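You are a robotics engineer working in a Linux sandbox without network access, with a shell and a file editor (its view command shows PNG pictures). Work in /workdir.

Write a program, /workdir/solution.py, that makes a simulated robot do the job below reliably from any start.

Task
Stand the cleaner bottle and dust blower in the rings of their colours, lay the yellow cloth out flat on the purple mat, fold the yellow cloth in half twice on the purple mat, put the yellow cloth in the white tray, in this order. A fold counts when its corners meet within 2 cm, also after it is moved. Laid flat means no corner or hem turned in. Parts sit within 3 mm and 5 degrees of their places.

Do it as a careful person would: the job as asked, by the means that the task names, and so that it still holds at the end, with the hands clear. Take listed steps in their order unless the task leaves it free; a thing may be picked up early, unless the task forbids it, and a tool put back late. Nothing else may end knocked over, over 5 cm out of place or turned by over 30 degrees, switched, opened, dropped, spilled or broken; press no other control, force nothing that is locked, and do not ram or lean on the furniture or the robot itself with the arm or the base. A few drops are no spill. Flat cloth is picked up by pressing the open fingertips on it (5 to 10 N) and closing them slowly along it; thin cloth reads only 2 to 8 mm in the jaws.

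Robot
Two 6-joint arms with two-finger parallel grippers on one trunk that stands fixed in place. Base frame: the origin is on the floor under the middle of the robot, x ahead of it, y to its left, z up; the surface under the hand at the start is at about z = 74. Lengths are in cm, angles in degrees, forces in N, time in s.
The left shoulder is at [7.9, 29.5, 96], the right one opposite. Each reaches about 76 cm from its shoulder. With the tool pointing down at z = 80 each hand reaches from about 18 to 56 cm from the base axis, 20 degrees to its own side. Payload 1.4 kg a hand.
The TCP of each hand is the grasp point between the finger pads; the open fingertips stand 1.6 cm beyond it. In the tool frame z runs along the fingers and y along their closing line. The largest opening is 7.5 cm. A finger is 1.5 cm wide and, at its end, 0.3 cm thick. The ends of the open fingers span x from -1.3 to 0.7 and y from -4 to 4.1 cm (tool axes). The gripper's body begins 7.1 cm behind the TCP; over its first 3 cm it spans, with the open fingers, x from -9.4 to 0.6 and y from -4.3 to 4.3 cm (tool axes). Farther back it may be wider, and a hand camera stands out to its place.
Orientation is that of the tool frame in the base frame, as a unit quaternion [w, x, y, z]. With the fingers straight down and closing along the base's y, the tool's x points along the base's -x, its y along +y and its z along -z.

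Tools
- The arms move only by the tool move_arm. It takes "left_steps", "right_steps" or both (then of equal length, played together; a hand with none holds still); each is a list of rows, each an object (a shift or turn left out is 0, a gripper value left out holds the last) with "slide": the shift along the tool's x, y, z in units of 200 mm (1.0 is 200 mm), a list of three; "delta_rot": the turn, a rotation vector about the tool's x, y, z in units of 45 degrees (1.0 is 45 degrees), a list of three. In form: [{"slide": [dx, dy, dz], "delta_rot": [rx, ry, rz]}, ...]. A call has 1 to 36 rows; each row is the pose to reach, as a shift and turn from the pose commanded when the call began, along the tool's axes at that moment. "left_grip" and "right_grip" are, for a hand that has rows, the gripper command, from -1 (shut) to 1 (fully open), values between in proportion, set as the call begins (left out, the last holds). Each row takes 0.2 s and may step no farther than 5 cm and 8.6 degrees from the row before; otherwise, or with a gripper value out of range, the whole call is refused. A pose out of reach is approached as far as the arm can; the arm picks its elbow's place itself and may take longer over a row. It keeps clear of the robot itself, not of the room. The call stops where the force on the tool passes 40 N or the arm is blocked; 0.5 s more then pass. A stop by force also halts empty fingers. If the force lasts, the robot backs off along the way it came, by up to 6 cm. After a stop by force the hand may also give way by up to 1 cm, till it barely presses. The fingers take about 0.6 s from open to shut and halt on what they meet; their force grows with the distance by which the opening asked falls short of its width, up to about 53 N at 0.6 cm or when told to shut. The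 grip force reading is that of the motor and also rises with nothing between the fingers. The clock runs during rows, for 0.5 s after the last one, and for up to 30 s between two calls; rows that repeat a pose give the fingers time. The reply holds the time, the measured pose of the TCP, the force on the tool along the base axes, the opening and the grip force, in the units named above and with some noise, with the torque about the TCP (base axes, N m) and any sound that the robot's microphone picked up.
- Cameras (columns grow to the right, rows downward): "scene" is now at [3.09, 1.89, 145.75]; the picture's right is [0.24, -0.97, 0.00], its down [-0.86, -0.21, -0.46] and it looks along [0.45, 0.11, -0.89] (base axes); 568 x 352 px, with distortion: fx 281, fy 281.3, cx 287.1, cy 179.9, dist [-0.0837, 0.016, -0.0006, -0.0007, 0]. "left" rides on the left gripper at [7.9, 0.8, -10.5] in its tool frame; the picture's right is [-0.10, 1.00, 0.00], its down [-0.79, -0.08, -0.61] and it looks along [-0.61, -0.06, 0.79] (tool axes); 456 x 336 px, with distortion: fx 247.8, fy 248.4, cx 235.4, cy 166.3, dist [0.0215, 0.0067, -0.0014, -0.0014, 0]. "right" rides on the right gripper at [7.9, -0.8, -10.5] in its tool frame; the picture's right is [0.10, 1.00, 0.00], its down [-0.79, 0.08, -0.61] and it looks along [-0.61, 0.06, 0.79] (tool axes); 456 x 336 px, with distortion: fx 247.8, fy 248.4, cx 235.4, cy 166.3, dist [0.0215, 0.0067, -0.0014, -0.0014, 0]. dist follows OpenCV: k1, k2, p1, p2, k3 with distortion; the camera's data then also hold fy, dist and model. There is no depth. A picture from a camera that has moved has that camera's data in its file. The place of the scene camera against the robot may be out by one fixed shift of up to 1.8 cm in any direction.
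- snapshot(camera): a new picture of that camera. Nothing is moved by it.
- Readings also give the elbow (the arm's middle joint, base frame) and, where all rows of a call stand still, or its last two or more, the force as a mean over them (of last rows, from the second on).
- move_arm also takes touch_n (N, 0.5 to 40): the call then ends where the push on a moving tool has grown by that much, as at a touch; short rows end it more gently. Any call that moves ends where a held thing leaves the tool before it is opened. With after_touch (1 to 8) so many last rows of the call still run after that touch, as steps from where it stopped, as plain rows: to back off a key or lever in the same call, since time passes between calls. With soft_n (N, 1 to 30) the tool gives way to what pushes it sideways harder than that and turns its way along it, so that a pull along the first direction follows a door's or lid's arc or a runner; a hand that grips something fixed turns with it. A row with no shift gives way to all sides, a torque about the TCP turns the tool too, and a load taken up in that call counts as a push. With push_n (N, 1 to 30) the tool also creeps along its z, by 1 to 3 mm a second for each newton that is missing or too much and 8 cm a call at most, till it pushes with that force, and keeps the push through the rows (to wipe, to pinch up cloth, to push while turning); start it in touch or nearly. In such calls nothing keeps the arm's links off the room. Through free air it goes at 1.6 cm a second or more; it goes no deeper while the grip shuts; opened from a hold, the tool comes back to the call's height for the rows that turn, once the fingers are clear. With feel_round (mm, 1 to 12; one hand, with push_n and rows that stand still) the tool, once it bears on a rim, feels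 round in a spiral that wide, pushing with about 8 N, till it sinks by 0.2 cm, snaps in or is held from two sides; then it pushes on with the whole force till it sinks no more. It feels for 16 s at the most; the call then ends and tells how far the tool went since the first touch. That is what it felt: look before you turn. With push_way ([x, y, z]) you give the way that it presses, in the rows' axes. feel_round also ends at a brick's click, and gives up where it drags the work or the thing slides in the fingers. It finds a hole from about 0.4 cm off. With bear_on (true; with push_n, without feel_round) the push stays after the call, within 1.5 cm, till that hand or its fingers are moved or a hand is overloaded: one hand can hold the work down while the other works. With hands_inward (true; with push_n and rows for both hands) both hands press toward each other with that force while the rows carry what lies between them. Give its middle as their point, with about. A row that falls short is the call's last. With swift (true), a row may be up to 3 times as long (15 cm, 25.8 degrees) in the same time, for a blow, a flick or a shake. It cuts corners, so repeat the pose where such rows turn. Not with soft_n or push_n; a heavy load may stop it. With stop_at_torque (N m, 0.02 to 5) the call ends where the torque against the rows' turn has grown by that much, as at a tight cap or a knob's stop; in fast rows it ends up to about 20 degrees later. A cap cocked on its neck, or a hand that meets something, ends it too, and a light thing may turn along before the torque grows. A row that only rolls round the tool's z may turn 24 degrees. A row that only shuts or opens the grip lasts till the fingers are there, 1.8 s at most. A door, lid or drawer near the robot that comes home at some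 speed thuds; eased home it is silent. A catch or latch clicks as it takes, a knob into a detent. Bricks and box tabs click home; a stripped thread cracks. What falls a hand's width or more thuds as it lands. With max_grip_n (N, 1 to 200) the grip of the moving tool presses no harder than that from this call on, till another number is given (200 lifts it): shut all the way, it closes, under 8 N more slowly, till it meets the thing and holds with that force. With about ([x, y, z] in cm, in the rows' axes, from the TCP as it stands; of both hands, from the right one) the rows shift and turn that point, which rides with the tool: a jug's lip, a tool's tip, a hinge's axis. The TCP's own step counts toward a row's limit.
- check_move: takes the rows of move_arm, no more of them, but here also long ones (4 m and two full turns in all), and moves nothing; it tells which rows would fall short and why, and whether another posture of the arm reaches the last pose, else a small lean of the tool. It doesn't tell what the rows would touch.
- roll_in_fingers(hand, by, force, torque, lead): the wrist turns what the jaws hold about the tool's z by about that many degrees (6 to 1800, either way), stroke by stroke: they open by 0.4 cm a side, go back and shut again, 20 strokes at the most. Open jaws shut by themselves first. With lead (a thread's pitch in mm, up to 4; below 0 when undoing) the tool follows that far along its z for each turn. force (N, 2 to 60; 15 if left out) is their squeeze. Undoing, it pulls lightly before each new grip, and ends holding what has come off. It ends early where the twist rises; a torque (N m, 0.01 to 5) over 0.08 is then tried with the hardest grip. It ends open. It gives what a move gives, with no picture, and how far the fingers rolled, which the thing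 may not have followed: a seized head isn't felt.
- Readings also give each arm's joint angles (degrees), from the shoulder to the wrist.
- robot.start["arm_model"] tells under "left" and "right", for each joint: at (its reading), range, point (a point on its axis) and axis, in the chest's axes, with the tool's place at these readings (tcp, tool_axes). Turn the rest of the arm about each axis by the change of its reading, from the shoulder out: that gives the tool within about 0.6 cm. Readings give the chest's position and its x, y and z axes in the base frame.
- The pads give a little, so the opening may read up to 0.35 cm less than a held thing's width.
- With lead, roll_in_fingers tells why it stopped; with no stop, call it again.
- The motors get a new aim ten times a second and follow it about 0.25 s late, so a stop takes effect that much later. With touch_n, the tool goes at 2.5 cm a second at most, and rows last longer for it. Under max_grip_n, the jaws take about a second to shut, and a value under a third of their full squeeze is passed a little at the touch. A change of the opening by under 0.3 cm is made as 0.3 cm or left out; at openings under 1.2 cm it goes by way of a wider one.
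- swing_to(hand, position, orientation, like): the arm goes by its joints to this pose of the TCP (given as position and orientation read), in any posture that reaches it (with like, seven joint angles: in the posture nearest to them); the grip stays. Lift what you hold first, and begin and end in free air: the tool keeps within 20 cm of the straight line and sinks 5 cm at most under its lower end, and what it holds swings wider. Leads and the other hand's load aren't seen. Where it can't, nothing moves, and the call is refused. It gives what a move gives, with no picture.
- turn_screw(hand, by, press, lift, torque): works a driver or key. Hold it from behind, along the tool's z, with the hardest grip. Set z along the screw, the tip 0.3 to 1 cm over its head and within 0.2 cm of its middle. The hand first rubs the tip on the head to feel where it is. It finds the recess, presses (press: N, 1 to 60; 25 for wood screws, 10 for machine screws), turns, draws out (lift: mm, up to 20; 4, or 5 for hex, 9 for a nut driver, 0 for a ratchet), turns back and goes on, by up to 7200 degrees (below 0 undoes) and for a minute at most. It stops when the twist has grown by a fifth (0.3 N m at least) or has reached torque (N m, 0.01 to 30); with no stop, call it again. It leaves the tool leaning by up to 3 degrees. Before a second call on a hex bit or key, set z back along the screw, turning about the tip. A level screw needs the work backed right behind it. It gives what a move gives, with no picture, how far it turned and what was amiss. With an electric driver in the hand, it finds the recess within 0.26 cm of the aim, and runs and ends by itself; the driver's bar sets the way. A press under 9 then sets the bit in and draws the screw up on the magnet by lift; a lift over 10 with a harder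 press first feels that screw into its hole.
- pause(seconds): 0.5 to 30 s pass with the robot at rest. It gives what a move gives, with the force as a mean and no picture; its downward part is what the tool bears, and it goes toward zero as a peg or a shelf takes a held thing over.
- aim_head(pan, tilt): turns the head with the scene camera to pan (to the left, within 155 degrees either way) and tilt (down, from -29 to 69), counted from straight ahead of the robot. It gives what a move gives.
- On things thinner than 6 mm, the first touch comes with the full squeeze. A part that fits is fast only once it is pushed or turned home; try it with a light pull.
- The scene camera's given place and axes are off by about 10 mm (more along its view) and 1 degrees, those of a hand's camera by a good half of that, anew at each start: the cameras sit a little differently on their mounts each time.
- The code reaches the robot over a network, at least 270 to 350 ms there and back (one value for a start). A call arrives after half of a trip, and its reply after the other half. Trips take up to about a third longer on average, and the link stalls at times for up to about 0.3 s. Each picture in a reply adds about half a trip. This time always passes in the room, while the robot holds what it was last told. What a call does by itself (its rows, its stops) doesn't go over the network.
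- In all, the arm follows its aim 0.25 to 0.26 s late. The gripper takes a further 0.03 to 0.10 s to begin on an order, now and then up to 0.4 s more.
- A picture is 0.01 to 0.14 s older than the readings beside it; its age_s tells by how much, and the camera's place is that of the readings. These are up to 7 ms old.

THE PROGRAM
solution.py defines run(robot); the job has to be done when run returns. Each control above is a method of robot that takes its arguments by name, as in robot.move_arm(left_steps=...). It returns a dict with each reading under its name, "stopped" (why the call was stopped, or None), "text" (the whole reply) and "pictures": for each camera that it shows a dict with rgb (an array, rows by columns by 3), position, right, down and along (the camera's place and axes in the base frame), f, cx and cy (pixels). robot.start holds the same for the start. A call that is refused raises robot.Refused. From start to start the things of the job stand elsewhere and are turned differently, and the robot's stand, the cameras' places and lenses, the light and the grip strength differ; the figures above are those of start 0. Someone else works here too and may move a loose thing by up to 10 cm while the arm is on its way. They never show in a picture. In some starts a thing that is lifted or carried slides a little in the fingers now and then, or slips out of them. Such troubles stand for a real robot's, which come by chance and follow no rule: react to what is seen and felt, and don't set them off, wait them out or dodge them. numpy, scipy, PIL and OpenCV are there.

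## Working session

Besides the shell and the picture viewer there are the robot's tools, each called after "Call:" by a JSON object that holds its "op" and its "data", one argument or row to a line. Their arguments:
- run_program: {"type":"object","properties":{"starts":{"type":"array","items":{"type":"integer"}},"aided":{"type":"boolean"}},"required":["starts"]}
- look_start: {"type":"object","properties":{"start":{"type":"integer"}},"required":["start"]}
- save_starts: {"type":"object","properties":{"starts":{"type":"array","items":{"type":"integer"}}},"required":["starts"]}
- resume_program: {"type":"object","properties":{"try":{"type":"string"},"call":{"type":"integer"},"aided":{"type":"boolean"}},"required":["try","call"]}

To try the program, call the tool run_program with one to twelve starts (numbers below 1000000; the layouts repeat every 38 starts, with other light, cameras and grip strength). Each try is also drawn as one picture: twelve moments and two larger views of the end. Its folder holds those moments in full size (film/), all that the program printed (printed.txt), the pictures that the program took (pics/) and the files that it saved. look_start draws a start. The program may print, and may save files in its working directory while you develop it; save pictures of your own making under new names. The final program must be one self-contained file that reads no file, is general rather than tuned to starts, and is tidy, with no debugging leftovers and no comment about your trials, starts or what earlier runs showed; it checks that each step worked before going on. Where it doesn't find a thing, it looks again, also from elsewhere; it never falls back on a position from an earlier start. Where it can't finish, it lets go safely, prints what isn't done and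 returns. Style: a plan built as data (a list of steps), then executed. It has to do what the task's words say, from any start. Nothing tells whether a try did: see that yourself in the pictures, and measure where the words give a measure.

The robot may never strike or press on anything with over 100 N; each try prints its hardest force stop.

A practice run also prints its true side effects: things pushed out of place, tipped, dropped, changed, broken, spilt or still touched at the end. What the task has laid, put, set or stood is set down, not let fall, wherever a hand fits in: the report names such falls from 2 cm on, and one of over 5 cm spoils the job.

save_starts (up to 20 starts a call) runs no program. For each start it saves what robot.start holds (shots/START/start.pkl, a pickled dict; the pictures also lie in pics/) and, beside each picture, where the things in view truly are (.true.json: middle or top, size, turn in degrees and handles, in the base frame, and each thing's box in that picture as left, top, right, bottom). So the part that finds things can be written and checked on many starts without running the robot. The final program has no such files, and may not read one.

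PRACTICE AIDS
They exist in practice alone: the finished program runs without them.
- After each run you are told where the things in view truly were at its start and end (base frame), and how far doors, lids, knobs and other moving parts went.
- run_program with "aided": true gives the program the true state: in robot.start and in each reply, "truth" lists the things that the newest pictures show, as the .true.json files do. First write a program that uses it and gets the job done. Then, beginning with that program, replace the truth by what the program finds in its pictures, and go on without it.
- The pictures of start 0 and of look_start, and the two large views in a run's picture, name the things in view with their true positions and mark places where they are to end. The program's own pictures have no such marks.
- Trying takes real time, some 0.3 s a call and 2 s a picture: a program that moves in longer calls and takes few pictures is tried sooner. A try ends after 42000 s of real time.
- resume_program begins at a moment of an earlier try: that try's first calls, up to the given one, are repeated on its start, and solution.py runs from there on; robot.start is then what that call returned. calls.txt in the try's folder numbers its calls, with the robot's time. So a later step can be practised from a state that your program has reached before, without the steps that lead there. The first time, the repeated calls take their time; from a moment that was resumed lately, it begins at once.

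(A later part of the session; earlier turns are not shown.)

```bash
cd /workdir && cat src/50_sheet.py; for s in 6 7 11 0 30 19; do echo "--- $s"; grep -E ">> |== |corners \{" runs/150_start$s/dbg.txt | cut -c1-220; done
```

```text
# ---------------------------------------------------------------- the cloth in a picture

SIDE = 35.4
DIAGONAL = SIDE * math.sqrt(2)
INSET = 2.1             # from a hem to the middle of a pinch whose ridge crosses it


def own_fingers(view):
    """Mask of what a hand's own fingers and body hide from its camera."""
    mask = np.zeros(view.hue.shape, np.uint8)
    if view.name in HANDS:
        finger = np.array([(x, view.gap / 2 + y, z) for z, xs, ys in ((TIP, (-0.8, 0.7), (0, 0.4)), (-7, (-9.4, 0.7), (0, 2.4)))
                           for x in xs for y in ys])
        body = np.array([(x, y, z) for x in (-9.4, 0.7) for y in (-6.2, 6.2) for z in (-6.8, -9)])
        for part in (finger, finger * [1, -1, 1], body):
            pixels = view.project(view.hand_pose[0] + part @ view.hand_pose[1].T)
            cv2.fillConvexPoly(mask, cv2.convexHull(np.clip(pixels, -2000, 2000).astype(np.int32)), 1)
    return cv2.dilate(mask, np.ones((13, 13)))


class Sheet:
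    """The outline of the cloth on the table, anticlockwise, as one picture shows it."""

    SPACING = 0.25

    def __init__(self, view, survey, height=0.2):
        pixels = np.argwhere(view.colour("yellow"))[:, ::-1]
        x, y = survey.to_mat(view.on_plane(pixels, survey.table)).T
        mask = np.zeros(view.hue.shape, np.uint8)
        mask[pixels[:, 1], pixels[:, 0]] = (np.abs(x) < MAT[0] / 2 + 0.5) & (np.abs(y) < 53)
        patches = outlines(cv2.morphologyEx(mask, cv2.MORPH_OPEN, np.ones((3, 3))), 150)
        if not patches:
            raise Setback("the yellow cloth is not in sight")
        patches.sort(key=lambda outline: -cv2.contourArea(outline.astype(np.float32)))
        patches = [self.traced(view, pixels, survey.table + height) for pixels in patches]
        self.points, self.sure = patches[0][:, :2], patches[0][:, 2] > 0.99
        self.share = cv2.contourArea(self.points.astype(np.float32)) / SIDE ** 2
        self.borders = np.vstack([np.c_[rows[:, :2], -outward(rows[:, :2])][rows[:, 2] > 0.99] for rows in patches])

    def traced(self, view, pixels, z):
        """Evenly spaced points of an outline, with whether each is a true edge."""
        normals = outward(pixels, 2)
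        pixels = steepest(view.smooth @ np.float32([0.5, 0.5, -1]), pixels, -normals, 2)[0]
        sure = view.shows(pixels, 4) & (sample(own_fingers(view), pixels) == 0)
        rows = np.c_[view.on_plane(pixels, z)[:, :2].clip(-150, 150), sure]
        if cv2.contourArea(rows[:, :2].astype(np.float32), True) < 0:
            rows = rows[::-1]
        along = np.cumsum(length(rows[:, :2] - np.roll(rows[:, :2], 1, 0)))
        return np.array([np.interp(np.arange(0, along[-1], self.SPACING), along, column, period=along[-1]) for column in rows.T]).T

    def extreme(self, way):
        """Index of the point that lies farthest along a way."""
        return (self.points @ way).argmax()

    def tip_near(self, place, way):
        """The point that stands out farthest along a way near a place, or that place if none is to be seen."""
        close = (length(self.points - place) < 5) & self.sure
        index = np.where(close, self.points @ way, -np.inf).argmax()
        return self.points[index] if close[np.arange(index - 2, index + 3) % len(close)].all() else place

    def inner_points(self):
        """Points inside of the outline, the farthest from it first."""
        points, contour = self.points.mean(0) + grid(18, 2), self.points.astype(np.float32)
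        depths = np.array([cv2.pointPolygonTest(contour, point.tolist(), True) for point in points])
        return points[np.argsort(-depths)[:(depths > 2).sum()]]

    def side_grip(self, index, other_end, side, least):
        """Where to pinch the side that leaves a hem's end, beyond what is turned in there, and how far that is from the hem."""
        tip, out = self.points[index], unit(self.points[index] - other_end)
        depths, widths = ((self.points[(index + side * np.arange(90)) % len(self.points)] - tip) @ np.c_[side * left_of(out), out]).T
        margins = least + np.array([0, 1.6, 3.2])
        before, width, beyond = (np.interp(margins + step, np.maximum.accumulate(depths), widths) for step in (-2, 0, 2))
        best = np.maximum(beyond - before, 1.2).argmin()
        return tip + margins[best] * side * left_of(out) + (width[best] - INSET) * out, margins[best]

    def hems(self, index, span=4.0):
        """The directions in which the outline leaves one of its points."""
        steps = round(span / self.SPACING)
        return [unit(self.points[(index + way * steps) % len(self.points)] - self.points[index]) for way in (1, -1)]

    def corner(self, index, span=4.0):
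        """A point of the outline, the way into the cloth from it and its inner angle."""
        ahead, back = self.hems(index, span)
        angle = (bearing(back) - bearing(ahead)) % 360
        return self.points[index], heading(bearing(ahead) + angle / 2), angle

    def tips(self):
        """Indices of the points that stand out, the sharpest first."""
        found = []
        for index in sorted({self.extreme(heading(way)) for way in range(0, 360, 15)}, key=lambda k: max(self.corner(k)[2], 60)):
            if self.sure[index] and all(length(self.points[index] - self.points[known]) > 3 for known in found):
                found.append(index)
        return found

    def bulge(self, first, last):
        """How far the outline from one point on to another strays from their chord."""
        points = self.points[np.arange(first, first + (last - first) % len(self.points) + 1) % len(self.points)]
        return np.abs((points - points[0]) @ left_of(unit(points[-1] - points[0]))).max()

    def edge_offset(self, place, inward, reach, span=1.6, straight=0.8):
        """How far inward of a place the edge runs that has the cloth on that side; not a number if none is seen."""
        across, along = ((self.borders[:, :2] - place) @ np.c_[inward, left_of(inward)]).T
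        near = (np.abs(across) < reach) & (np.abs(along) < span) & (self.borders[:, 2:4] @ inward > straight)
        return np.median(across[near]) if near.sum() > 3 else math.nan


class Quad:
    """The four straight edges that fit an outline best."""

    def __init__(self, sheet, yaw):
        box = cv2.boxPoints(cv2.minAreaRect(sheet.points.astype(np.float32)))
        yaw += wrap(bearing(box[1] - box[0]) - yaw, 90)
        indices = [sheet.extreme(heading(yaw + way)) for way in (-135, -45, 45, 135)]
        self.tips = tips = sheet.points[indices]
        self.angles = np.array([sheet.corner(index, 3)[2] for index in indices])
        normals, offsets = [], []
        for a, b in zip(tips, np.roll(tips, -1, 0)):
            along, across = ((sheet.points - a) @ np.c_[unit(b - a), left_of(unit(b - a))]).T
            points = np.vstack([a, b, sheet.points[(np.abs(across) < 2.5) & (along > 1) & (along < length(b - a) - 1)]])
            line = cv2.fitLine(points.astype(np.float32), cv2.DIST_L1, 0, 0.01, 0.01).ravel().astype(float)
            normals.append(left_of(line[:2]) * np.sign(line[:2] @ (b - a)))
            offsets.append(normals[-1] @ line[2:])
        normals, offsets = np.array(normals), np.array(offsets)
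        # Anticlockwise from the near right corner; the sides are the right, far, left and near one.
        self.corners = np.array([np.linalg.lstsq(normals[[k - 1, k]], offsets[[k - 1, k]], rcond=None)[0] for k in range(4)])
        self.sides = length(np.roll(self.corners, -1, 0) - self.corners)
        self.middle = self.corners.mean(0)
        self.left = unit(self.corners[2:].sum(0) - self.corners[:2].sum(0))
        self.ahead = -left_of(self.left)
        self.ragged = np.abs((sheet.points @ normals.T - offsets).min(1)).max()
        self.blunt = length(sheet.points - self.corners[:, None]).min(1)

    def hems(self, k):
        return unit(self.corners[[(k + 1) % 4, k - 1]] - self.corners[k])

    def measures(self, depth, width, leeway):
        """Whether its sides are as long as given."""
        return np.abs(self.sides - [depth, width, depth, width]).max() < leeway


def bare_hem(view, z, middle, way, ends):
    """How far the lower hem of a fold stands out at two places along it, or None; the upper hem shows as a dark line."""
    along, across = np.arange(-14, 14.1, 0.5), np.arange(-3, 8, 0.05)
    pixels = view.project(at(middle + along[:, None, None] * left_of(way) + across[:, None] * way, z))
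    light = sample(view.rgb @ np.float32([0.5, 0.5, 0]), pixels) + 1
    yellow = sample(view.colour("yellow"), pixels) > 0.5
    seen = (yellow[:, :120].sum(1) > 10) & ~yellow[:, 0] & view.shows(pixels[:, 40]) & (sample(own_fingers(view), pixels[:, 70]) == 0)
    if seen.sum() < 20:
        raise Setback("the yellow cloth is not where it was seen")
    dips = 1 - light / cv2.morphologyEx(light, cv2.MORPH_CLOSE, np.ones((1, 15)))
    dips = np.array([np.roll(row, -first)[:100] for row, first in zip(dips[seen], yellow[seen].argmax(1))])
    dips[:, :4] = 0
    dips = cv2.GaussianBlur(np.minimum(dips, 0.3), (9, 1), 2)
    lines = grid(3.5, 0.05) + 1
    at_along = lines.mean(1)[:, None] + np.diff(lines) * along[seen] / np.diff(ends)
    scores = dips[np.arange(len(dips)), np.clip(np.round(at_along / 0.05).astype(int), 0, 99)].mean(1)
    return lines[scores.argmax()] - 0.2 if scores.max() > 0.06 else None


def upper_layer(view, z, corner, hems):
    """Places, counted along both hems from the outline's corner, from which the top layer runs on; lower ones lie in its shade."""
    ticks = np.arange(-3, 11, 0.05)
    pixels = view.project(at(corner + ticks[:, None, None] * hems[0] + ticks[:, None] * hems[1], z))
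    yellow = cv2.medianBlur(sample(view.colour("yellow"), pixels), 5) > 0.5
    if not yellow[:140, :140].any():
        raise Setback("the yellow cloth is not where it was seen")
    light = np.log(sample(view.rgb @ np.float32([0.5, 0.5, 0]), pixels) + 1)
    rises = [np.gradient(cv2.GaussianBlur(light, (0, 0), x, sigmaY=y), 0.05, axis=axis) for axis, (x, y) in enumerate(((6, 1.5), (1.5, 6)))]
    unbroken = cv2.blur(np.float32((np.maximum(*rises) > 0.24) | ~yellow), (70, 70), anchor=(0, 0)) < 0.028
    return 0.05 * (np.argwhere(unbroken) - np.argwhere(yellow[:140, :140]).min(0))
--- 6
[64] == stood cleaner bottle t=111
[92] == stood dust blower t=160
[92] == ATTEMPT t=160
[204] == FLAT t=435 t=435 open 1.00 top 1.3 (60.7 -18.2 1.3) (60.6 16.9 0.1) (25.1 17.4 0.1) (25.5 -18.3 0.1) sides [35.1 35.5 35.6 35.2]
[205] corners {'BR': 0, 'BL': 1, 'TL': 2, 'TR': 3}
[226] >> carried L [0.16 0.62] R [-1.88  0.34] lens T 35.0 B 34.6 z [5.4 5.6 5.5 5.8]
[228] >> carried L [-1.39  0.3 ] R [-0.77  0.16] lens T 35.6 B 35.4 z [0.1 0.1 0.1 0.1]
[233] >> strip L [-1.33  0.22] R [-0.77  0.16] lens T 35.5 B 35.4 z [0.1 0.1 0.1 0.1]
[249] >> strip L [-0.2   0.23] R [0.16 0.27] lens T 35.5 B 35.6 z [0.2 0.1 0.3 0.1]
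[265] >> strip L [0.92 0.01] R [1.36 0.26] lens T 35.4 B 35.6 z [0.3 0.3 0.4 0.1]
[283] >> strip L [0.92 0.03] R [1.15 0.37] lens T 34.9 B 35.3 z [0.3 0.3 0.4 0.1]
[302] >> strip L [0.92 0.03] R [0.6  0.68] lens T 34.6 B 35.3 z [0.3 0.3 0.3 0.1]
[310] >> strip L [0.92 0.03] R [0.6  0.68] lens T 34.6 B 35.3 z [0.3 0.3 0.3 0.1]
[351] >> pinched left L [0.51 0.34] R [0.85 0.11] lens T 29.2 B 28.9 z [0.3 0.3 0.4 0.1]
[352] >> pinched right L [0.51 0.34] R [0.85 0.11] lens T 29.2 B 28.9 z [0.3 0.3 0.4 0.1]
[354] >> carried max 5.38 (-0.0 0.0 7.6) (0.0 -0.3 7.2) (1.3 -3.5 6.8) (2.4 -4.8 7.3)
[356] >> carried max 2.43 (-0.0 0.0 0.1) (1.6 0.2 0.1) (2.0 -0.8 0.5) (1.6 -1.7 0.7)
[361] >> PACKET max 2.33 (-0.0 0.0 0.1) (1.6 0.2 0.1) (2.0 -0.8 0.4) (1.5 -1.7 0.7)
[363] == FOLD BAD seen 2.27 longest 18.5 t=745
[365] >> PACKET max 2.33 (-0.0 0.0 0.1) (1.6 0.2 0.1) (2.0 -0.8 0.4) (1.5 -1.7 0.7)
[378] >> scooped max 2.39 (-0.0 0.0 0.1) (1.7 0.1 0.1) (2.0 -0.8 0.3) (1.6 -1.7 0.6)
[378] >> draw HIGH
[385] >> TRAY max 2.03 (-0.0 0.0 0.5) (1.1 -0.1 0.5) (0.9 -1.2 0.8) (0.5 -1.9 1.1)
[387] == TRAY BAD seen 2.57 longest 19.9 t=796
[390] == ATTEMPT t=803
[598] == FLAT t=1315 t=1315 open 1.00 top 1.0 (63.7 18.3 0.1) (63.1 -16.9 0.4) (27.8 -16.2 1.0) (28.3 18.9 1.0) sides [35.2 35.3 35.1 35.4]
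[599] corners {'BR': 1, 'BL': 0, 'TL': 3, 'TR': 2}
[620] >> carried L [-0.96 -0.23] R [-1.82  0.24] lens T 34.3 B 34.8 z [5.6 5.6 5.4 5.3]
[622] >> carried L [-0.63 -0.49] R [-0.36 -0.02] lens T 35.1 B 35.6 z [1.4 0.3 1.  0.1]
[627] >> strip L [-0.71 -0.55] R [-0.36 -0.02] lens T 35.1 B 35.6 z [1.4 0.3 1.  0.1]
[643] >> strip L [ 0.32 -0.52] R [0.23 0.2 ] lens T 34.9 B 35.6 z [1.3 0.4 1.1 0.1]
[659] >> strip L [ 0.95 -0.64] R [0.93 0.15] lens T 34.8 B 35.6 z [1.3 0.5 1.2 0.1]
[667] >> strip L [ 0.95 -0.64] R [0.93 0.15] lens T 34.8 B 35.6 z [1.3 0.5 1.2 0.1]
[691] >> pinched left L [ 0.89 -0.42] R [ 1.25 -0.37] lens T 29.1 B 29.1 z [1.3 0.6 1.1 0.1]
[692] >> pinched right L [ 0.89 -0.42] R [ 1.25 -0.37] lens T 29.1 B 29.1 z [1.3 0.6 1.1 0.1]
[694] >> carried max 7.33 (-0.0 0.0 8.0) (2.0 0.6 7.7) (3.4 -2.3 7.0) (5.3 -5.0 7.2)
[696] >> carried max 2.78 (-0.0 0.0 0.1) (1.5 1.0 0.1) (1.8 0.3 0.2) (2.0 -1.4 1.5)
[701] >> PACKET max 2.87 (-0.0 0.0 0.1) (1.5 1.0 0.1) (1.8 0.3 0.1) (2.0 -1.4 1.5)
[703] == FOLD BAD seen 2.93 longest 18.4 t=1526
[705] >> PACKET max 2.87 (-0.0 0.0 0.1) (1.5 1.0 0.1) (1.8 0.3 0.1) (2.0 -1.4 1.5)
[717] >> scooped max 2.91 (-0.0 0.0 0.1) (1.6 1.0 0.1) (1.8 0.3 0.1) (2.0 -1.5 1.5)
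[717] >> draw LOW
[724] >> TRAY max 2.34 (-0.0 0.0 0.5) (0.8 0.7 0.7) (0.7 0.2 0.9) (0.0 -1.0 2.1)
[726] == TRAY BAD seen 2.62 longest 18.3 t=1574
[727] == END t=1578
--- 7
[67] == stood cleaner bottle t=115
[92] == stood dust blower t=162
[92] == ATTEMPT t=162
[224] == FLAT t=490 t=490 open 0.99 top 0.9 (61.8 -19.0 0.4) (64.2 15.7 0.1) (28.7 19.0 0.1) (26.6 -16.6 0.1) sides [34.8 35.7 35.7 35.3]
[225] corners {'BR': 0, 'BL': 1, 'TL': 2, 'TR': 3}
[246] >> carried L [-0.22 -0.04] R [-0.91 -0.46] lens T 35.2 B 34.8 z [5.3 5.8 6.9 5.3]
[248] >> carried L [-0.77 -0.94] R [ 1.59 -0.6 ] lens T 35.3 B 35.6 z [0.4 0.6 0.1 0.1]
[253] >> strip L [-0.77 -0.94] R [ 1.59 -0.6 ] lens T 35.3 B 35.6 z [0.4 0.6 0.1 0.1]
[272] >> strip L [ 0.4  -0.31] R [ 0.99 -0.07] lens T 35.3 B 35.5 z [0.5 0.7 0.3 0.1]
[280] >> strip L [ 0.4  -0.31] R [ 0.99 -0.07] lens T 35.3 B 35.5 z [0.5 0.7 0.3 0.1]
[304] >> pinched left L [ 0.18 -0.65] R [1.14 0.23] lens T 31.1 B 31.9 z [0.5 0.7 0.3 0.1]
[305] >> pinched right L [ 0.18 -0.65] R [1.14 0.23] lens T 31.1 B 31.9 z [0.5 0.7 0.3 0.1]
[307] >> carried max 3.83 (-0.0 0.0 6.6) (-0.6 -0.5 5.4) (2.5 0.7 4.8) (3.1 -1.3 5.8)
[309] >> carried max 2.94 (-0.0 0.0 0.1) (2.0 0.2 0.1) (2.1 2.1 0.1) (1.3 0.2 0.5)
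[314] >> PACKET max 2.94 (-0.0 0.0 0.1) (2.0 0.2 0.1) (2.1 2.1 0.1) (1.3 0.2 0.5)
[316] == FOLD BAD seen 2.70 longest 18.8 t=676
[318] >> PACKET max 2.94 (-0.0 0.0 0.1) (2.0 0.2 0.1) (2.1 2.1 0.1) (1.3 0.2 0.5)
[330] >> scooped max 2.84 (-0.0 0.0 0.1) (1.9 0.1 0.1) (2.2 1.8 0.1) (1.0 0.3 0.4)
[330] >> draw LOW
[337] >> TRAY max 1.99 (-0.0 0.0 0.5) (1.5 -0.3 0.5) (1.3 1.5 0.7) (-0.0 0.1 1.0)
[339] == TRAY BAD seen 2.65 longest 20.0 t=725
[342] == ATTEMPT t=731
[602] == END t=1523
--- 11
[69] == stood cleaner bottle t=115
[105] == stood dust blower t=171
[105] == ATTEMPT t=171
[212] == FLAT t=451 t=451 open 1.00 top 0.9 (61.3 -18.0 0.2) (26.0 -17.8 0.7) (26.3 17.6 0.2) (61.0 17.3 0.9) sides [35.3 35.4 34.7 35.3]
[213] corners {'BR': 0, 'TR': 1, 'TL': 2, 'BL': 3}
[234] >> carried L [-2.13  0.02] R [-1.97  0.15] lens T 34.8 B 34.9 z [5.4 5.6 5.6 5.4]
[236] >> carried L [-1.06  0.04] R [-1.13  0.12] lens T 35.4 B 35.5 z [0.4 0.1 0.9 0.1]
[241] >> strip L [-1.06  0.04] R [-1.13  0.12] lens T 35.4 B 35.5 z [0.4 0.1 0.9 0.1]
[257] >> strip L [-0.59 -0.54] R [ 0.97 -0.33] lens T 35.3 B 35.5 z [0.6 0.1 0.9 0.1]
[278] >> strip L [-0.08 -0.35] R [ 1.05 -0.25] lens T 35.4 B 35.5 z [0.6 0.1 0.9 0.1]
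[297] >> strip L [ 0.77 -0.1 ] R [0.16 0.56] lens T 34.8 B 35.5 z [0.6 0.1 0.9 0.1]
[305] >> strip L [ 0.77 -0.1 ] R [0.16 0.56] lens T 34.8 B 35.5 z [0.6 0.1 0.9 0.1]
[338] >> pinched left L [0.86 0.69] R [0.22 0.35] lens T 32.5 B 32.1 z [0.6 0.1 0.9 0.1]
[339] >> pinched right L [0.86 0.69] R [0.22 0.35] lens T 32.5 B 32.1 z [0.6 0.1 0.9 0.1]
[341] >> carried max 4.31 (-0.0 0.0 5.8) (1.3 0.3 5.2) (2.1 -0.4 5.2) (4.2 -0.6 6.5)
[343] >> carried max 1.65 (-0.0 0.0 0.1) (1.5 -0.6 0.2) (1.6 0.1 0.3) (0.6 0.0 1.3)
[348] >> PACKET max 1.75 (-0.0 0.0 0.1) (1.6 -0.6 0.2) (1.6 0.1 0.3) (0.6 0.0 1.3)
[350] == FOLD ok seen 1.39 longest 18.3 t=715
[352] >> PACKET max 1.75 (-0.0 0.0 0.1) (1.6 -0.6 0.2) (1.6 0.1 0.3) (0.6 0.0 1.3)
[364] >> scooped max 1.75 (-0.0 0.0 0.1) (1.6 -0.7 0.2) (1.6 0.0 0.3) (0.6 0.0 1.3)
[364] >> draw LOW
[371] >> TRAY max 1.54 (-0.0 0.0 0.5) (1.4 -0.6 0.7) (1.2 0.1 0.7) (0.5 -0.1 1.8)
[373] == TRAY BAD seen 1.21 longest 19.1 t=763
[376] == ATTEMPT t=769
[646] == END t=1568
--- 0
[64] == stood cleaner bottle t=108
[89] == stood dust blower t=155
[89] == ATTEMPT t=155
[217] == FLAT t=452 t=452 open 1.00 top 0.6 (60.9 -12.9 0.6) (59.6 22.6 0.1) (24.2 21.4 0.1) (25.4 -13.8 0.6) sides [35.4 35.4 35.2 35.5]
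[218] corners {'BR': 0, 'BL': 1, 'TL': 2, 'TR': 3}
[239] >> carried L [-0.08  0.44] R [-2.49  0.62] lens T 34.9 B 35.0 z [5.2 5.  5.6 5.8]
[241] >> carried L [-0.47  0.26] R [-0.68  0.35] lens T 35.6 B 35.6 z [0.3 0.1 0.7 0.1]
[246] >> strip L [-0.41  0.18] R [-0.74  0.42] lens T 35.5 B 35.7 z [0.3 0.1 0.7 0.1]
[261] >> strip L [-0.14  0.01] R [0.65 0.17] lens T 35.5 B 35.6 z [0.3 0.1 0.9 0.1]
[276] >> strip L [0. 0.] R [0.64 0.19] lens T 35.5 B 35.7 z [0.3 0.1 0.8 0.1]
[291] >> strip L [ 0.07 -0.07] R [0.71 0.15] lens T 35.5 B 35.7 z [0.3 0.1 0.8 0.1]
[306] >> strip L [0.77 0.23] R [0.56 0.44] lens T 35.4 B 35.6 z [0.3 0.2 0.8 0.1]
[314] >> strip L [0.77 0.23] R [0.56 0.44] lens T 35.4 B 35.6 z [0.3 0.2 0.8 0.1]
[373] >> pinched left L [0.35 0.1 ] R [ 0.58 -0.24] lens T 31.0 B 30.7 z [0.3 0.2 0.8 0.1]
[374] >> pinched right L [0.35 0.1 ] R [ 0.58 -0.24] lens T 31.0 B 30.7 z [0.3 0.2 0.8 0.1]
[376] >> carried max 6.06 (-0.0 0.0 7.7) (1.0 0.3 7.7) (3.4 -1.3 6.3) (5.8 -1.5 6.7)
[378] >> carried max 2.90 (-0.0 0.0 0.1) (0.3 0.2 0.2) (2.8 -0.4 0.1) (2.6 -1.0 0.9)
[383] >> PACKET max 2.90 (-0.0 0.0 0.1) (0.3 0.2 0.2) (2.8 -0.4 0.1) (2.6 -1.0 0.9)
[385] == FOLD BAD seen 2.03 longest 18.9 t=768
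[387] >> PACKET max 2.90 (-0.0 0.0 0.1) (0.3 0.2 0.2) (2.8 -0.4 0.1) (2.6 -1.0 0.9)
[399] >> scooped max 2.93 (-0.0 0.0 0.1) (0.3 0.2 0.2) (2.7 -0.7 0.1) (2.5 -1.2 0.9)
[399] >> draw HIGH
[406] >> TRAY max 3.67 (-0.0 0.0 0.5) (0.3 -0.2 0.5) (3.0 -1.9 0.5) (2.6 -2.5 1.2)
[408] == TRAY BAD seen 2.68 longest 19.1 t=817
[411] == ATTEMPT t=822
[611] == FLAT t=1367 t=1367 open 0.98 top 1.6 (23.3 20.2 0.1) (58.3 19.0 1.0) (59.3 -15.1 0.2) (25.2 -14.3 1.6) sides [35.  34.1 34.1 34.6]
[612] corners {'BR': 2, 'BL': 1, 'TL': 0, 'TR': 3}
[633] >> carried L [-1.25  2.49] R [-1.97  2.26] lens T 34.1 B 33.9 z [7.4 6.3 6.8 5.8]
[635] >> carried L [0.47 1.74] R [-0.61  2.52] lens T 34.1 B 34.9 z [0.1 0.1 2.  0.6]
[640] >> strip L [0.54 1.66] R [-0.61  2.52] lens T 34.0 B 34.9 z [0.1 0.1 2.  0.7]
[655] >> strip L [0.83 1.79] R [-0.47  2.51] lens T 34.1 B 34.8 z [0.1 0.1 2.  0.7]
[669] >> strip L [0.75 1.72] R [0.16 2.4 ] lens T 34.1 B 34.7 z [0.1 0.1 2.  0.7]
[690] >> strip L [-0.09 -0.35] R [0.62 0.81] lens T 33.5 B 34.6 z [1.4 0.3 2.  0.6]
[698] >> strip L [-0.09 -0.35] R [0.62 0.81] lens T 33.5 B 34.6 z [1.4 0.3 2.  0.6]
[756] >> pinched left L [-0.11  0.85] R [1.24 0.87] lens T 28.0 B 28.0 z [0.9 0.1 2.  0.6]
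[757] >> pinched right L [-0.11  0.85] R [1.24 0.87] lens T 28.0 B 28.0 z [0.9 0.1 2.  0.6]
[759] >> carried max 4.91 (-0.0 0.0 5.1) (-0.2 0.8 7.1) (1.8 1.3 6.7) (4.0 -0.1 8.0)
[761] >> carried max 3.34 (-0.0 0.0 0.7) (-1.7 1.7 0.9) (-1.5 2.3 1.2) (-2.7 0.9 2.5)
[766] >> PACKET max 3.32 (-0.0 0.0 0.7) (-1.7 1.7 0.9) (-1.5 2.3 1.2) (-2.6 1.0 2.5)
[768] == FOLD BAD seen 3.20 longest 18.3 t=1657
[771] == ATTEMPT t=1664
[771] == END t=1664
--- 30
[67] == stood cleaner bottle t=112
[92] == stood dust blower t=160
[92] == ATTEMPT t=160
[307] == FLAT t=669 t=669 open 0.99 top 0.8 (29.3 -20.4 0.1) (64.6 -18.4 0.1) (62.7 17.0 0.1) (27.0 14.9 0.1) sides [35.3 35.4 35.7 35.3]
[308] corners {'TR': 0, 'BR': 1, 'BL': 2, 'TL': 3}
[329] >> carried L [-0.68 -0.59] R [-0.36 -0.05] lens T 34.8 B 35.4 z [5.6 5.7 5.1 5.5]
[331] >> carried L [-0.68 -0.59] R [-0.35  0.09] lens T 35.2 B 35.9 z [0.2 0.2 0.9 0.7]
[336] >> strip L [-0.6  -0.53] R [-0.35  0.09] lens T 35.2 B 35.8 z [0.2 0.2 0.9 0.7]
[352] >> strip L [ 0.53 -0.74] R [ 1.06 -0.13] lens T 35.1 B 35.7 z [0.3 0.1 0.5 1.1]
[360] >> strip L [ 0.53 -0.74] R [ 1.06 -0.13] lens T 35.1 B 35.7 z [0.3 0.1 0.5 1.1]
[384] >> pinched left L [ 0.46 -0.52] R [ 1.04 -0.42] lens T 30.4 B 30.5 z [0.3 0.1 0.5 1.1]
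[385] >> pinched right L [ 0.46 -0.52] R [ 1.04 -0.42] lens T 30.4 B 30.5 z [0.3 0.1 0.5 1.1]
[387] >> carried max 4.71 (-0.0 0.0 6.2) (0.5 0.5 5.9) (3.3 -2.3 4.9) (2.2 -3.9 5.4)
[389] >> carried max 2.68 (-0.0 0.0 0.1) (0.6 0.4 0.2) (2.1 -0.3 1.7) (2.0 -1.7 0.7)
[394] >> PACKET max 2.69 (-0.0 0.0 0.1) (0.6 0.3 0.2) (2.1 -0.3 1.6) (2.0 -1.7 0.7)
[396] == FOLD BAD seen 2.53 longest 18.2 t=850
[398] >> PACKET max 2.69 (-0.0 0.0 0.1) (0.6 0.3 0.2) (2.1 -0.3 1.6) (2.0 -1.7 0.7)
[410] >> scooped max 2.66 (-0.0 0.0 0.1) (0.6 0.4 0.2) (2.2 -0.3 1.5) (1.9 -1.8 0.6)
[410] >> draw HIGH
[417] >> TRAY max 1.96 (-0.0 0.0 0.5) (0.4 0.2 0.7) (1.1 -0.3 1.8) (0.9 -1.6 1.2)
[419] == TRAY BAD seen 2.22 longest 18.8 t=900
[422] == ATTEMPT t=906
[556] == FLAT t=1251 t=1251 open 0.98 top 1.5 (61.3 12.6 0.4) (60.1 -22.2 1.3) (25.5 -22.7 0.5) (25.5 12.8 0.2) sides [34.8 34.6 35.4 35.7]
[557] corners {'TR': 2, 'BR': 1, 'BL': 0, 'TL': 3}
[578] >> carried L [-1.59 -0.28] R [-1.22 -0.88] lens T 35.1 B 34.5 z [5.6 5.6 7.4 7.3]
[580] >> carried L [-0.79 -0.45] R [-0.95 -0.56] lens T 35.5 B 35.4 z [0.5 0.1 0.3 0.1]
[585] >> strip L [-0.79 -0.45] R [-1.03 -0.62] lens T 35.6 B 35.4 z [0.4 0.1 0.5 0.1]
[602] >> strip L [1.22 0.05] R [-0.62 -0.34] lens T 35.4 B 35.0 z [0.5 0.1 1.5 0.7]
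[619] >> strip L [ 0.66 -0.38] R [-0.38 -0.16] lens T 35.1 B 35.3 z [0.4 0.1 1.4 0.7]
[627] >> strip L [ 0.66 -0.38] R [-0.38 -0.16] lens T 35.1 B 35.3 z [0.4 0.1 1.4 0.7]
[651] >> pinched left L [ 0.69 -0.22] R [ 0.14 -0.02] lens T 31.9 B 32.1 z [0.4 0.1 0.5 0.1]
[652] >> pinched right L [ 0.69 -0.22] R [ 0.14 -0.02] lens T 31.9 B 32.1 z [0.4 0.1 0.5 0.1]
[654] >> carried max 4.52 (-0.0 0.0 5.8) (1.5 0.4 5.3) (1.6 -1.9 5.4) (3.8 -2.4 6.2)
[657] >> carried max 2.32 (-0.0 0.0 0.1) (1.7 -0.1 0.2) (1.8 -1.5 0.2) (1.5 -1.5 1.0)
[662] >> PACKET max 2.25 (-0.0 0.0 0.1) (1.6 -0.1 0.1) (1.6 -1.5 0.3) (1.3 -1.5 1.2)
[664] == FOLD BAD seen 2.12 longest 18.3 t=1472
[666] >> PACKET max 2.25 (-0.0 0.0 0.1) (1.6 -0.1 0.1) (1.6 -1.5 0.3) (1.3 -1.5 1.2)
[678] >> scooped max 2.29 (-0.0 0.0 0.1) (1.6 -0.1 0.1) (1.6 -1.5 0.3) (1.4 -1.5 1.1)
[678] >> draw LOW
[685] >> TRAY max 2.01 (-0.0 0.0 0.5) (1.5 0.1 0.6) (1.7 -1.0 0.7) (1.4 -1.2 1.3)
[687] == TRAY ok seen 1.90 longest 18.9 t=1520
[688] == END t=1524
--- 19
[67] == stood cleaner bottle t=112
[102] == stood dust blower t=170
[102] == ATTEMPT t=170
[290] == FLAT t=602 t=602 open 0.99 top 1.0 (65.2 -10.7 0.7) (60.8 24.1 0.4) (25.5 19.0 0.1) (31.8 -14.3 0.1) sides [35.1 35.6 33.9 33.7]
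[291] corners {'BR': 0, 'BL': 1, 'TL': 2, 'TR': 3}
[312] >> carried L [-0.29 -0.61] R [-0.63  1.29] lens T 33.4 B 35.2 z [5.6 5.5 6.6 4.9]
[314] >> carried L [-0.54 -0.93] R [0.75 1.47] lens T 33.4 B 35.8 z [0.1 0.1 0.4 0.3]
[319] >> strip L [-0.54 -0.93] R [0.75 1.47] lens T 33.4 B 35.8 z [0.1 0.1 0.4 0.3]
[335] >> strip L [-0.2  -1.33] R [2.37 1.05] lens T 33.4 B 35.7 z [0.2 0.1 0.3 0.4]
[357] >> strip L [ 0.01 -0.64] R [2.68 1.31] lens T 33.7 B 35.6 z [0.3 0.1 0.3 0.5]
[365] >> strip L [ 0.01 -0.64] R [2.68 1.31] lens T 33.7 B 35.6 z [0.3 0.1 0.3 0.5]
[418] >> pinched left L [-0.06  0.08] R [2.31 1.14] lens T 29.7 B 30.7 z [0.2 0.1 0.4 0.5]
[419] >> pinched right L [-0.06  0.08] R [2.31 1.14] lens T 29.7 B 30.7 z [0.2 0.1 0.4 0.5]
[421] >> carried max 3.64 (-0.0 0.0 7.0) (-0.1 -0.8 6.1) (0.3 -2.0 5.1) (0.3 -3.6 7.3)
[423] >> carried max 2.88 (-0.0 0.0 0.3) (1.1 -0.9 0.1) (2.6 -1.1 0.6) (0.8 -2.7 0.8)
[428] >> PACKET max 2.98 (-0.0 0.0 0.4) (1.2 -0.9 0.1) (2.8 -1.1 0.5) (0.9 -2.6 0.8)
[430] == FOLD BAD seen 2.79 longest 18.8 t=865
[432] >> PACKET max 2.98 (-0.0 0.0 0.4) (1.2 -0.9 0.1) (2.8 -1.1 0.5) (0.9 -2.6 0.8)
[444] >> scooped max 2.96 (-0.0 0.0 0.4) (1.1 -1.0 0.1) (2.7 -1.3 0.5) (0.8 -2.6 0.8)
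[444] >> draw LOW
[451] >> TRAY max 2.93 (-0.0 0.0 0.6) (0.6 -0.9 0.6) (1.0 -1.1 1.4) (-0.9 -2.7 1.3)
[453] == TRAY BAD seen 2.40 longest 18.9 t=914
[456] == ATTEMPT t=920
[722] == END t=1541
```

```bash
cd /workdir && cat dev/s.sh; bash dev/s.sh 150 | cut -c1-900
```

```text
#!/bin/bash
# one-line story of each run of a batch
for r in $(ls -d /workdir/runs/$1_*); do echo "$(basename $r): $(grep -E '^\[[0-9]+\] (-- (trail|lay|fetch|open|stretch|smooth|put_down|fold|draw)|== (FLAT|FOLD|TRAY|END)|TROUBLE|CRASH| *!! SETBACK|  <(rough|stretched|smoothed))' $r/dbg.txt | sed -E 's/^\[([0-9]+)\] +<(rough|stretched|smoothed)> t=[0-9]+ open ([0-9.]+) top ([0-9.]+).*/=\3@\1/; s/^\[[0-9]+\] +//; s/-- //; s/ \(\)//; s/ t=[0-9]+.*//; s/lay_roughly/R/; s/open_out.*/OPEN/; s/trail/T/; s/ done//; s/stretch \[([0-9]), ([0-9])\]/s\1\2/; s/lay \((-?)1.00, ([0-9.]+), (F|T)[a-z]+\)/Z\1[\2\3]/; s/!! SETBACK (the yellow cloth )?/!!/' | tr '\n' ' ' | cut -c1-${2:-600})"; done
150_start0: OPEN T T R =0.68@134 Z-[8.00F] s30 =0.96@179 s21 =0.97@198 s30 =1.00@217 == FLAT fold_once fold_twice !!the corners of the yellow cloth do not meet check_corners<check_corners<fold_twice<g == FOLD BAD seen 2.03 longest 18.9 draw_into_tray !!the corners of the yellow cloth do not meet check_corners<check_corners<draw_into_tray<g == TRAY BAD seen 2.68 longest 19.1 !!again check_corners<draw_into_tray<g<execute put_down OPEN fetch OPEN T T R =0.41@475 R =0.67@490 T R =0.78@508 T R =0.48@527 T R =0.62@546 Z-[8.00F] s30 =0.78@590 s01 =0.98@611 == FLAT fold_once fold_twice !!the corners of the yello
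150_start11: OPEN T T R =0.66@151 R =0.73@166 Z-[8.00F] s30 =1.00@212 == FLAT fold_once fold_twice == FOLD ok seen 1.39 longest 18.3 draw_into_tray !!the corners of the yellow cloth do not meet check_corners<check_corners<draw_into_tray<g == TRAY BAD seen 1.21 longest 19.1 !!again check_corners<draw_into_tray<g<execute put_down OPEN fetch OPEN T T R =0.47@431 T R =0.40@450 T T R =0.41@484 T R =0.36@503 R =0.32@518 OPEN T T R =0.55@564 R =0.49@587 T R =0.63@606 R =0.54@621 T R =0.57@640 put_down == END 
150_start13: OPEN T T R =0.64@151 R =0.61@166 T R =0.48@185 R =0.41@200 OPEN T !!did not come along carry<g<T<g put_down OPEN T !!did not come along carry<g<T<g put_down OPEN T T R =0.59@272 R =0.80@287 R =0.71@301 T R =0.66@319 R =0.60@334 Z[8.00F] s21 =0.82@379 s30 =0.96@398 s23 =0.94@418 s30 =0.98@438 == FLAT fold_once fold_twice !!does not lie folded twice on the mat lying<lying<lying<fold_twice put_down put_down == END 
150_start17: OPEN T T R =0.42@134 R =0.84@149 T R =0.60@168 T T R =0.31@203 T R =0.38@222 OPEN T T T R =0.56@285 T R =0.55@304 R =0.59@319 T R =0.47@338 R =0.58@353 Z[8.00F] s21 =0.68@399 s30 =0.66@420 s21 =0.69@439 Z[8.00F] s21 =0.72@479 s30 =0.88@499 s01 =0.88@521 s21 =0.89@539 s30 =0.92@559 s21 =0.93@578 s01 =0.92@599 s23 =0.94@623 lay (-1.00, 8.00) s30 =0.97@662 smooth 1 =0.97@673 s21 =0.99@693 s01 =1.00@716 s23 =1.00@737 s30 =0.99@759 put_down == END 
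150_start19: OPEN T T R =0.79@148 Z-[8.00F] s30 =0.65@194 Z[8.00F] s21 =0.99@233 smooth 0 =0.99@244 s01 =1.00@267 s30 =0.99@290 == FLAT fold_once fold_twice !!the corners of the yellow cloth do not meet check_corners<check_corners<fold_twice<g == FOLD BAD seen 2.79 longest 18.8 draw_into_tray !!the corners of the yellow cloth do not meet check_corners<check_corners<draw_into_tray<g == TRAY BAD seen 2.40 longest 18.9 !!again check_corners<draw_into_tray<g<execute put_down OPEN fetch OPEN T T R =0.80@518 Z-[8.00F] s30 =0.66@562 s21 =0.99@582 s30 =0.99@601 smooth 3 =0.99@612 s23 =1.00@634 s21 =1.00@654 lay (-
150_start20: OPEN T T R =0.58@155 R =0.60@170 T R =0.66@189 Z-[8.00F] s30 =0.98@234 == FLAT fold_once fold_twice !!does not lie folded twice on the mat lying<lying<lying<fold_twice put_down OPEN T T T T R =0.30@396 T R =0.49@415 T R =0.85@434 Z-[8.00F] s30 =0.99@480 s30 =0.99@500 == FLAT fold_once fold_twice !!the corners of the yellow cloth do not meet check_corners<check_corners<fold_twice<g == FOLD BAD seen 2.90 longest 19.0 draw_into_tray !!the corners of the yellow cloth do not meet check_corners<check_corners<draw_into_tray<g == TRAY BAD seen 2.84 longest 18.3 == END 
150_start28: OPEN T T R =0.91@139 Z-[8.00F] s30 =0.76@184 s23 NOT REACHED s30 NOT REACHED s21 NOT REACHED smooth 0 =0.75@195 smooth 1 =0.75@205 Z[8.00F] s21 NOT REACHED =0.59@227 OPEN T T R =0.89@274 Z-[8.00F] s30 NOT REACHED =0.65@301 s30 NOT REACHED s21 NOT REACHED Z-[8.00F] s30 =0.79@354 s23 NOT REACHED s30 =0.94@372 s21 NOT REACHED s23 NOT REACHED s30 =0.94@393 lay (-1.00, 8.00) s30 =0.90@432 s21 NOT REACHED s01 =0.96@453 s21 NOT REACHED s23 NOT REACHED lay (-1.00, 8.00) s30 =0.92@491 s21 NOT REACHED s01 =0.96@513 s23 NOT REACHED lay (-1.00, 8.00) s30 =0.92@552 s21 NOT REACHED s01 =0.96@574 s23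 NOT REA
150_start30: OPEN T T R =0.69@137 R =0.80@152 Z-[8.00F] s30 =0.61@196 Z[8.00F] s21 =0.81@237 !!the hands do not get at the yellow cloth hover<stretch<g<g put_down s30 =0.90@265 s01 =0.97@288 s21 =0.99@307 == FLAT fold_once fold_twice !!the corners of the yellow cloth do not meet check_corners<check_corners<fold_twice<g == FOLD BAD seen 2.53 longest 18.2 draw_into_tray !!the corners of the yellow cloth do not meet check_corners<check_corners<draw_into_tray<g == TRAY BAD seen 2.22 longest 18.8 !!again check_corners<draw_into_tray<g<execute put_down OPEN fetch OPEN T T R =0.58@478 R =0.76@493 Z-[8.00F] s30 =0
150_start4: OPEN T T R =0.34@134 T R =0.48@153 R =0.67@168 Z-[8.00F] s30 =0.98@212 == FLAT fold_once fold_twice !!does not lie folded twice on the mat lying<lying<lying<fold_twice put_down OPEN T T R =0.65@376 R =0.61@391 T R =0.40@410 R =0.72@425 R !!did not come along carry<g<carry_pair<R put_down Z-[8.80F] !!the hands do not get at the yellow cloth hover<stretch<g<g put_down OPEN !!the fingers came up empty pinch<g<take<take_heap put_down OPEN T T R =0.75@534 R =0.80@549 Z[8.00F] s21 =0.51@592 OPEN T T put_down == END 
150_start6: OPEN T T R =0.75@138 Z-[8.00F] s30 =0.96@183 s23 =1.00@204 == FLAT fold_once fold_twice !!the corners of the yellow cloth do not meet check_corners<check_corners<fold_twice<g == FOLD BAD seen 2.27 longest 18.5 draw_into_tray !!the corners of the yellow cloth do not meet check_corners<check_corners<draw_into_tray<g == TRAY BAD seen 2.57 longest 19.9 !!again check_corners<draw_into_tray<g<execute put_down OPEN fetch OPEN T T R =0.66@446 R =0.80@461 Z-[8.00F] s30 =0.61@508 Z[8.00F] s21 =0.75@547 !!the hands do not get at the yellow cloth hover<stretch<g<g put_down s30 =0.95@577 s23 =1.00@598 == F
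150_start7: OPEN T T R =0.85@138 Z-[8.00F] s30 =0.78@183 s21 =0.87@201 s01 =0.99@224 == FLAT fold_once fold_twice !!the corners of the yellow cloth do not meet check_corners<check_corners<fold_twice<g == FOLD BAD seen 2.70 longest 18.8 draw_into_tray !!the corners of the yellow cloth do not meet check_corners<check_corners<draw_into_tray<g == TRAY BAD seen 2.65 longest 20.0 !!again check_corners<draw_into_tray<g<execute put_down OPEN fetch OPEN T T R =0.77@399 T R =0.35@418 R =0.32@433 T R =0.52@452 T R =0.62@471 OPEN T T T R =0.53@541 T R =0.50@560 T T R =0.26@595 put_down == END 
150_start9: OPEN T T R =0.34@135 OPEN T T R =0.61@181 R =0.76@196 Z-[8.00F] s30 =0.99@241 == FLAT fold_once fold_twice !!does not lie folded twice on the mat lying<lying<lying<fold_twice put_down OPEN T T R =0.51@427 R =0.64@442 T R =0.64@461 Z-[8.00F] s30 =0.98@505 == FLAT fold_once fold_twice !!the corners of the yellow cloth do not meet check_corners<check_corners<fold_twice<g == FOLD BAD seen 2.35 longest 18.7 draw_into_tray == TRAY ok seen 1.96 longest 18.8 == END 
```

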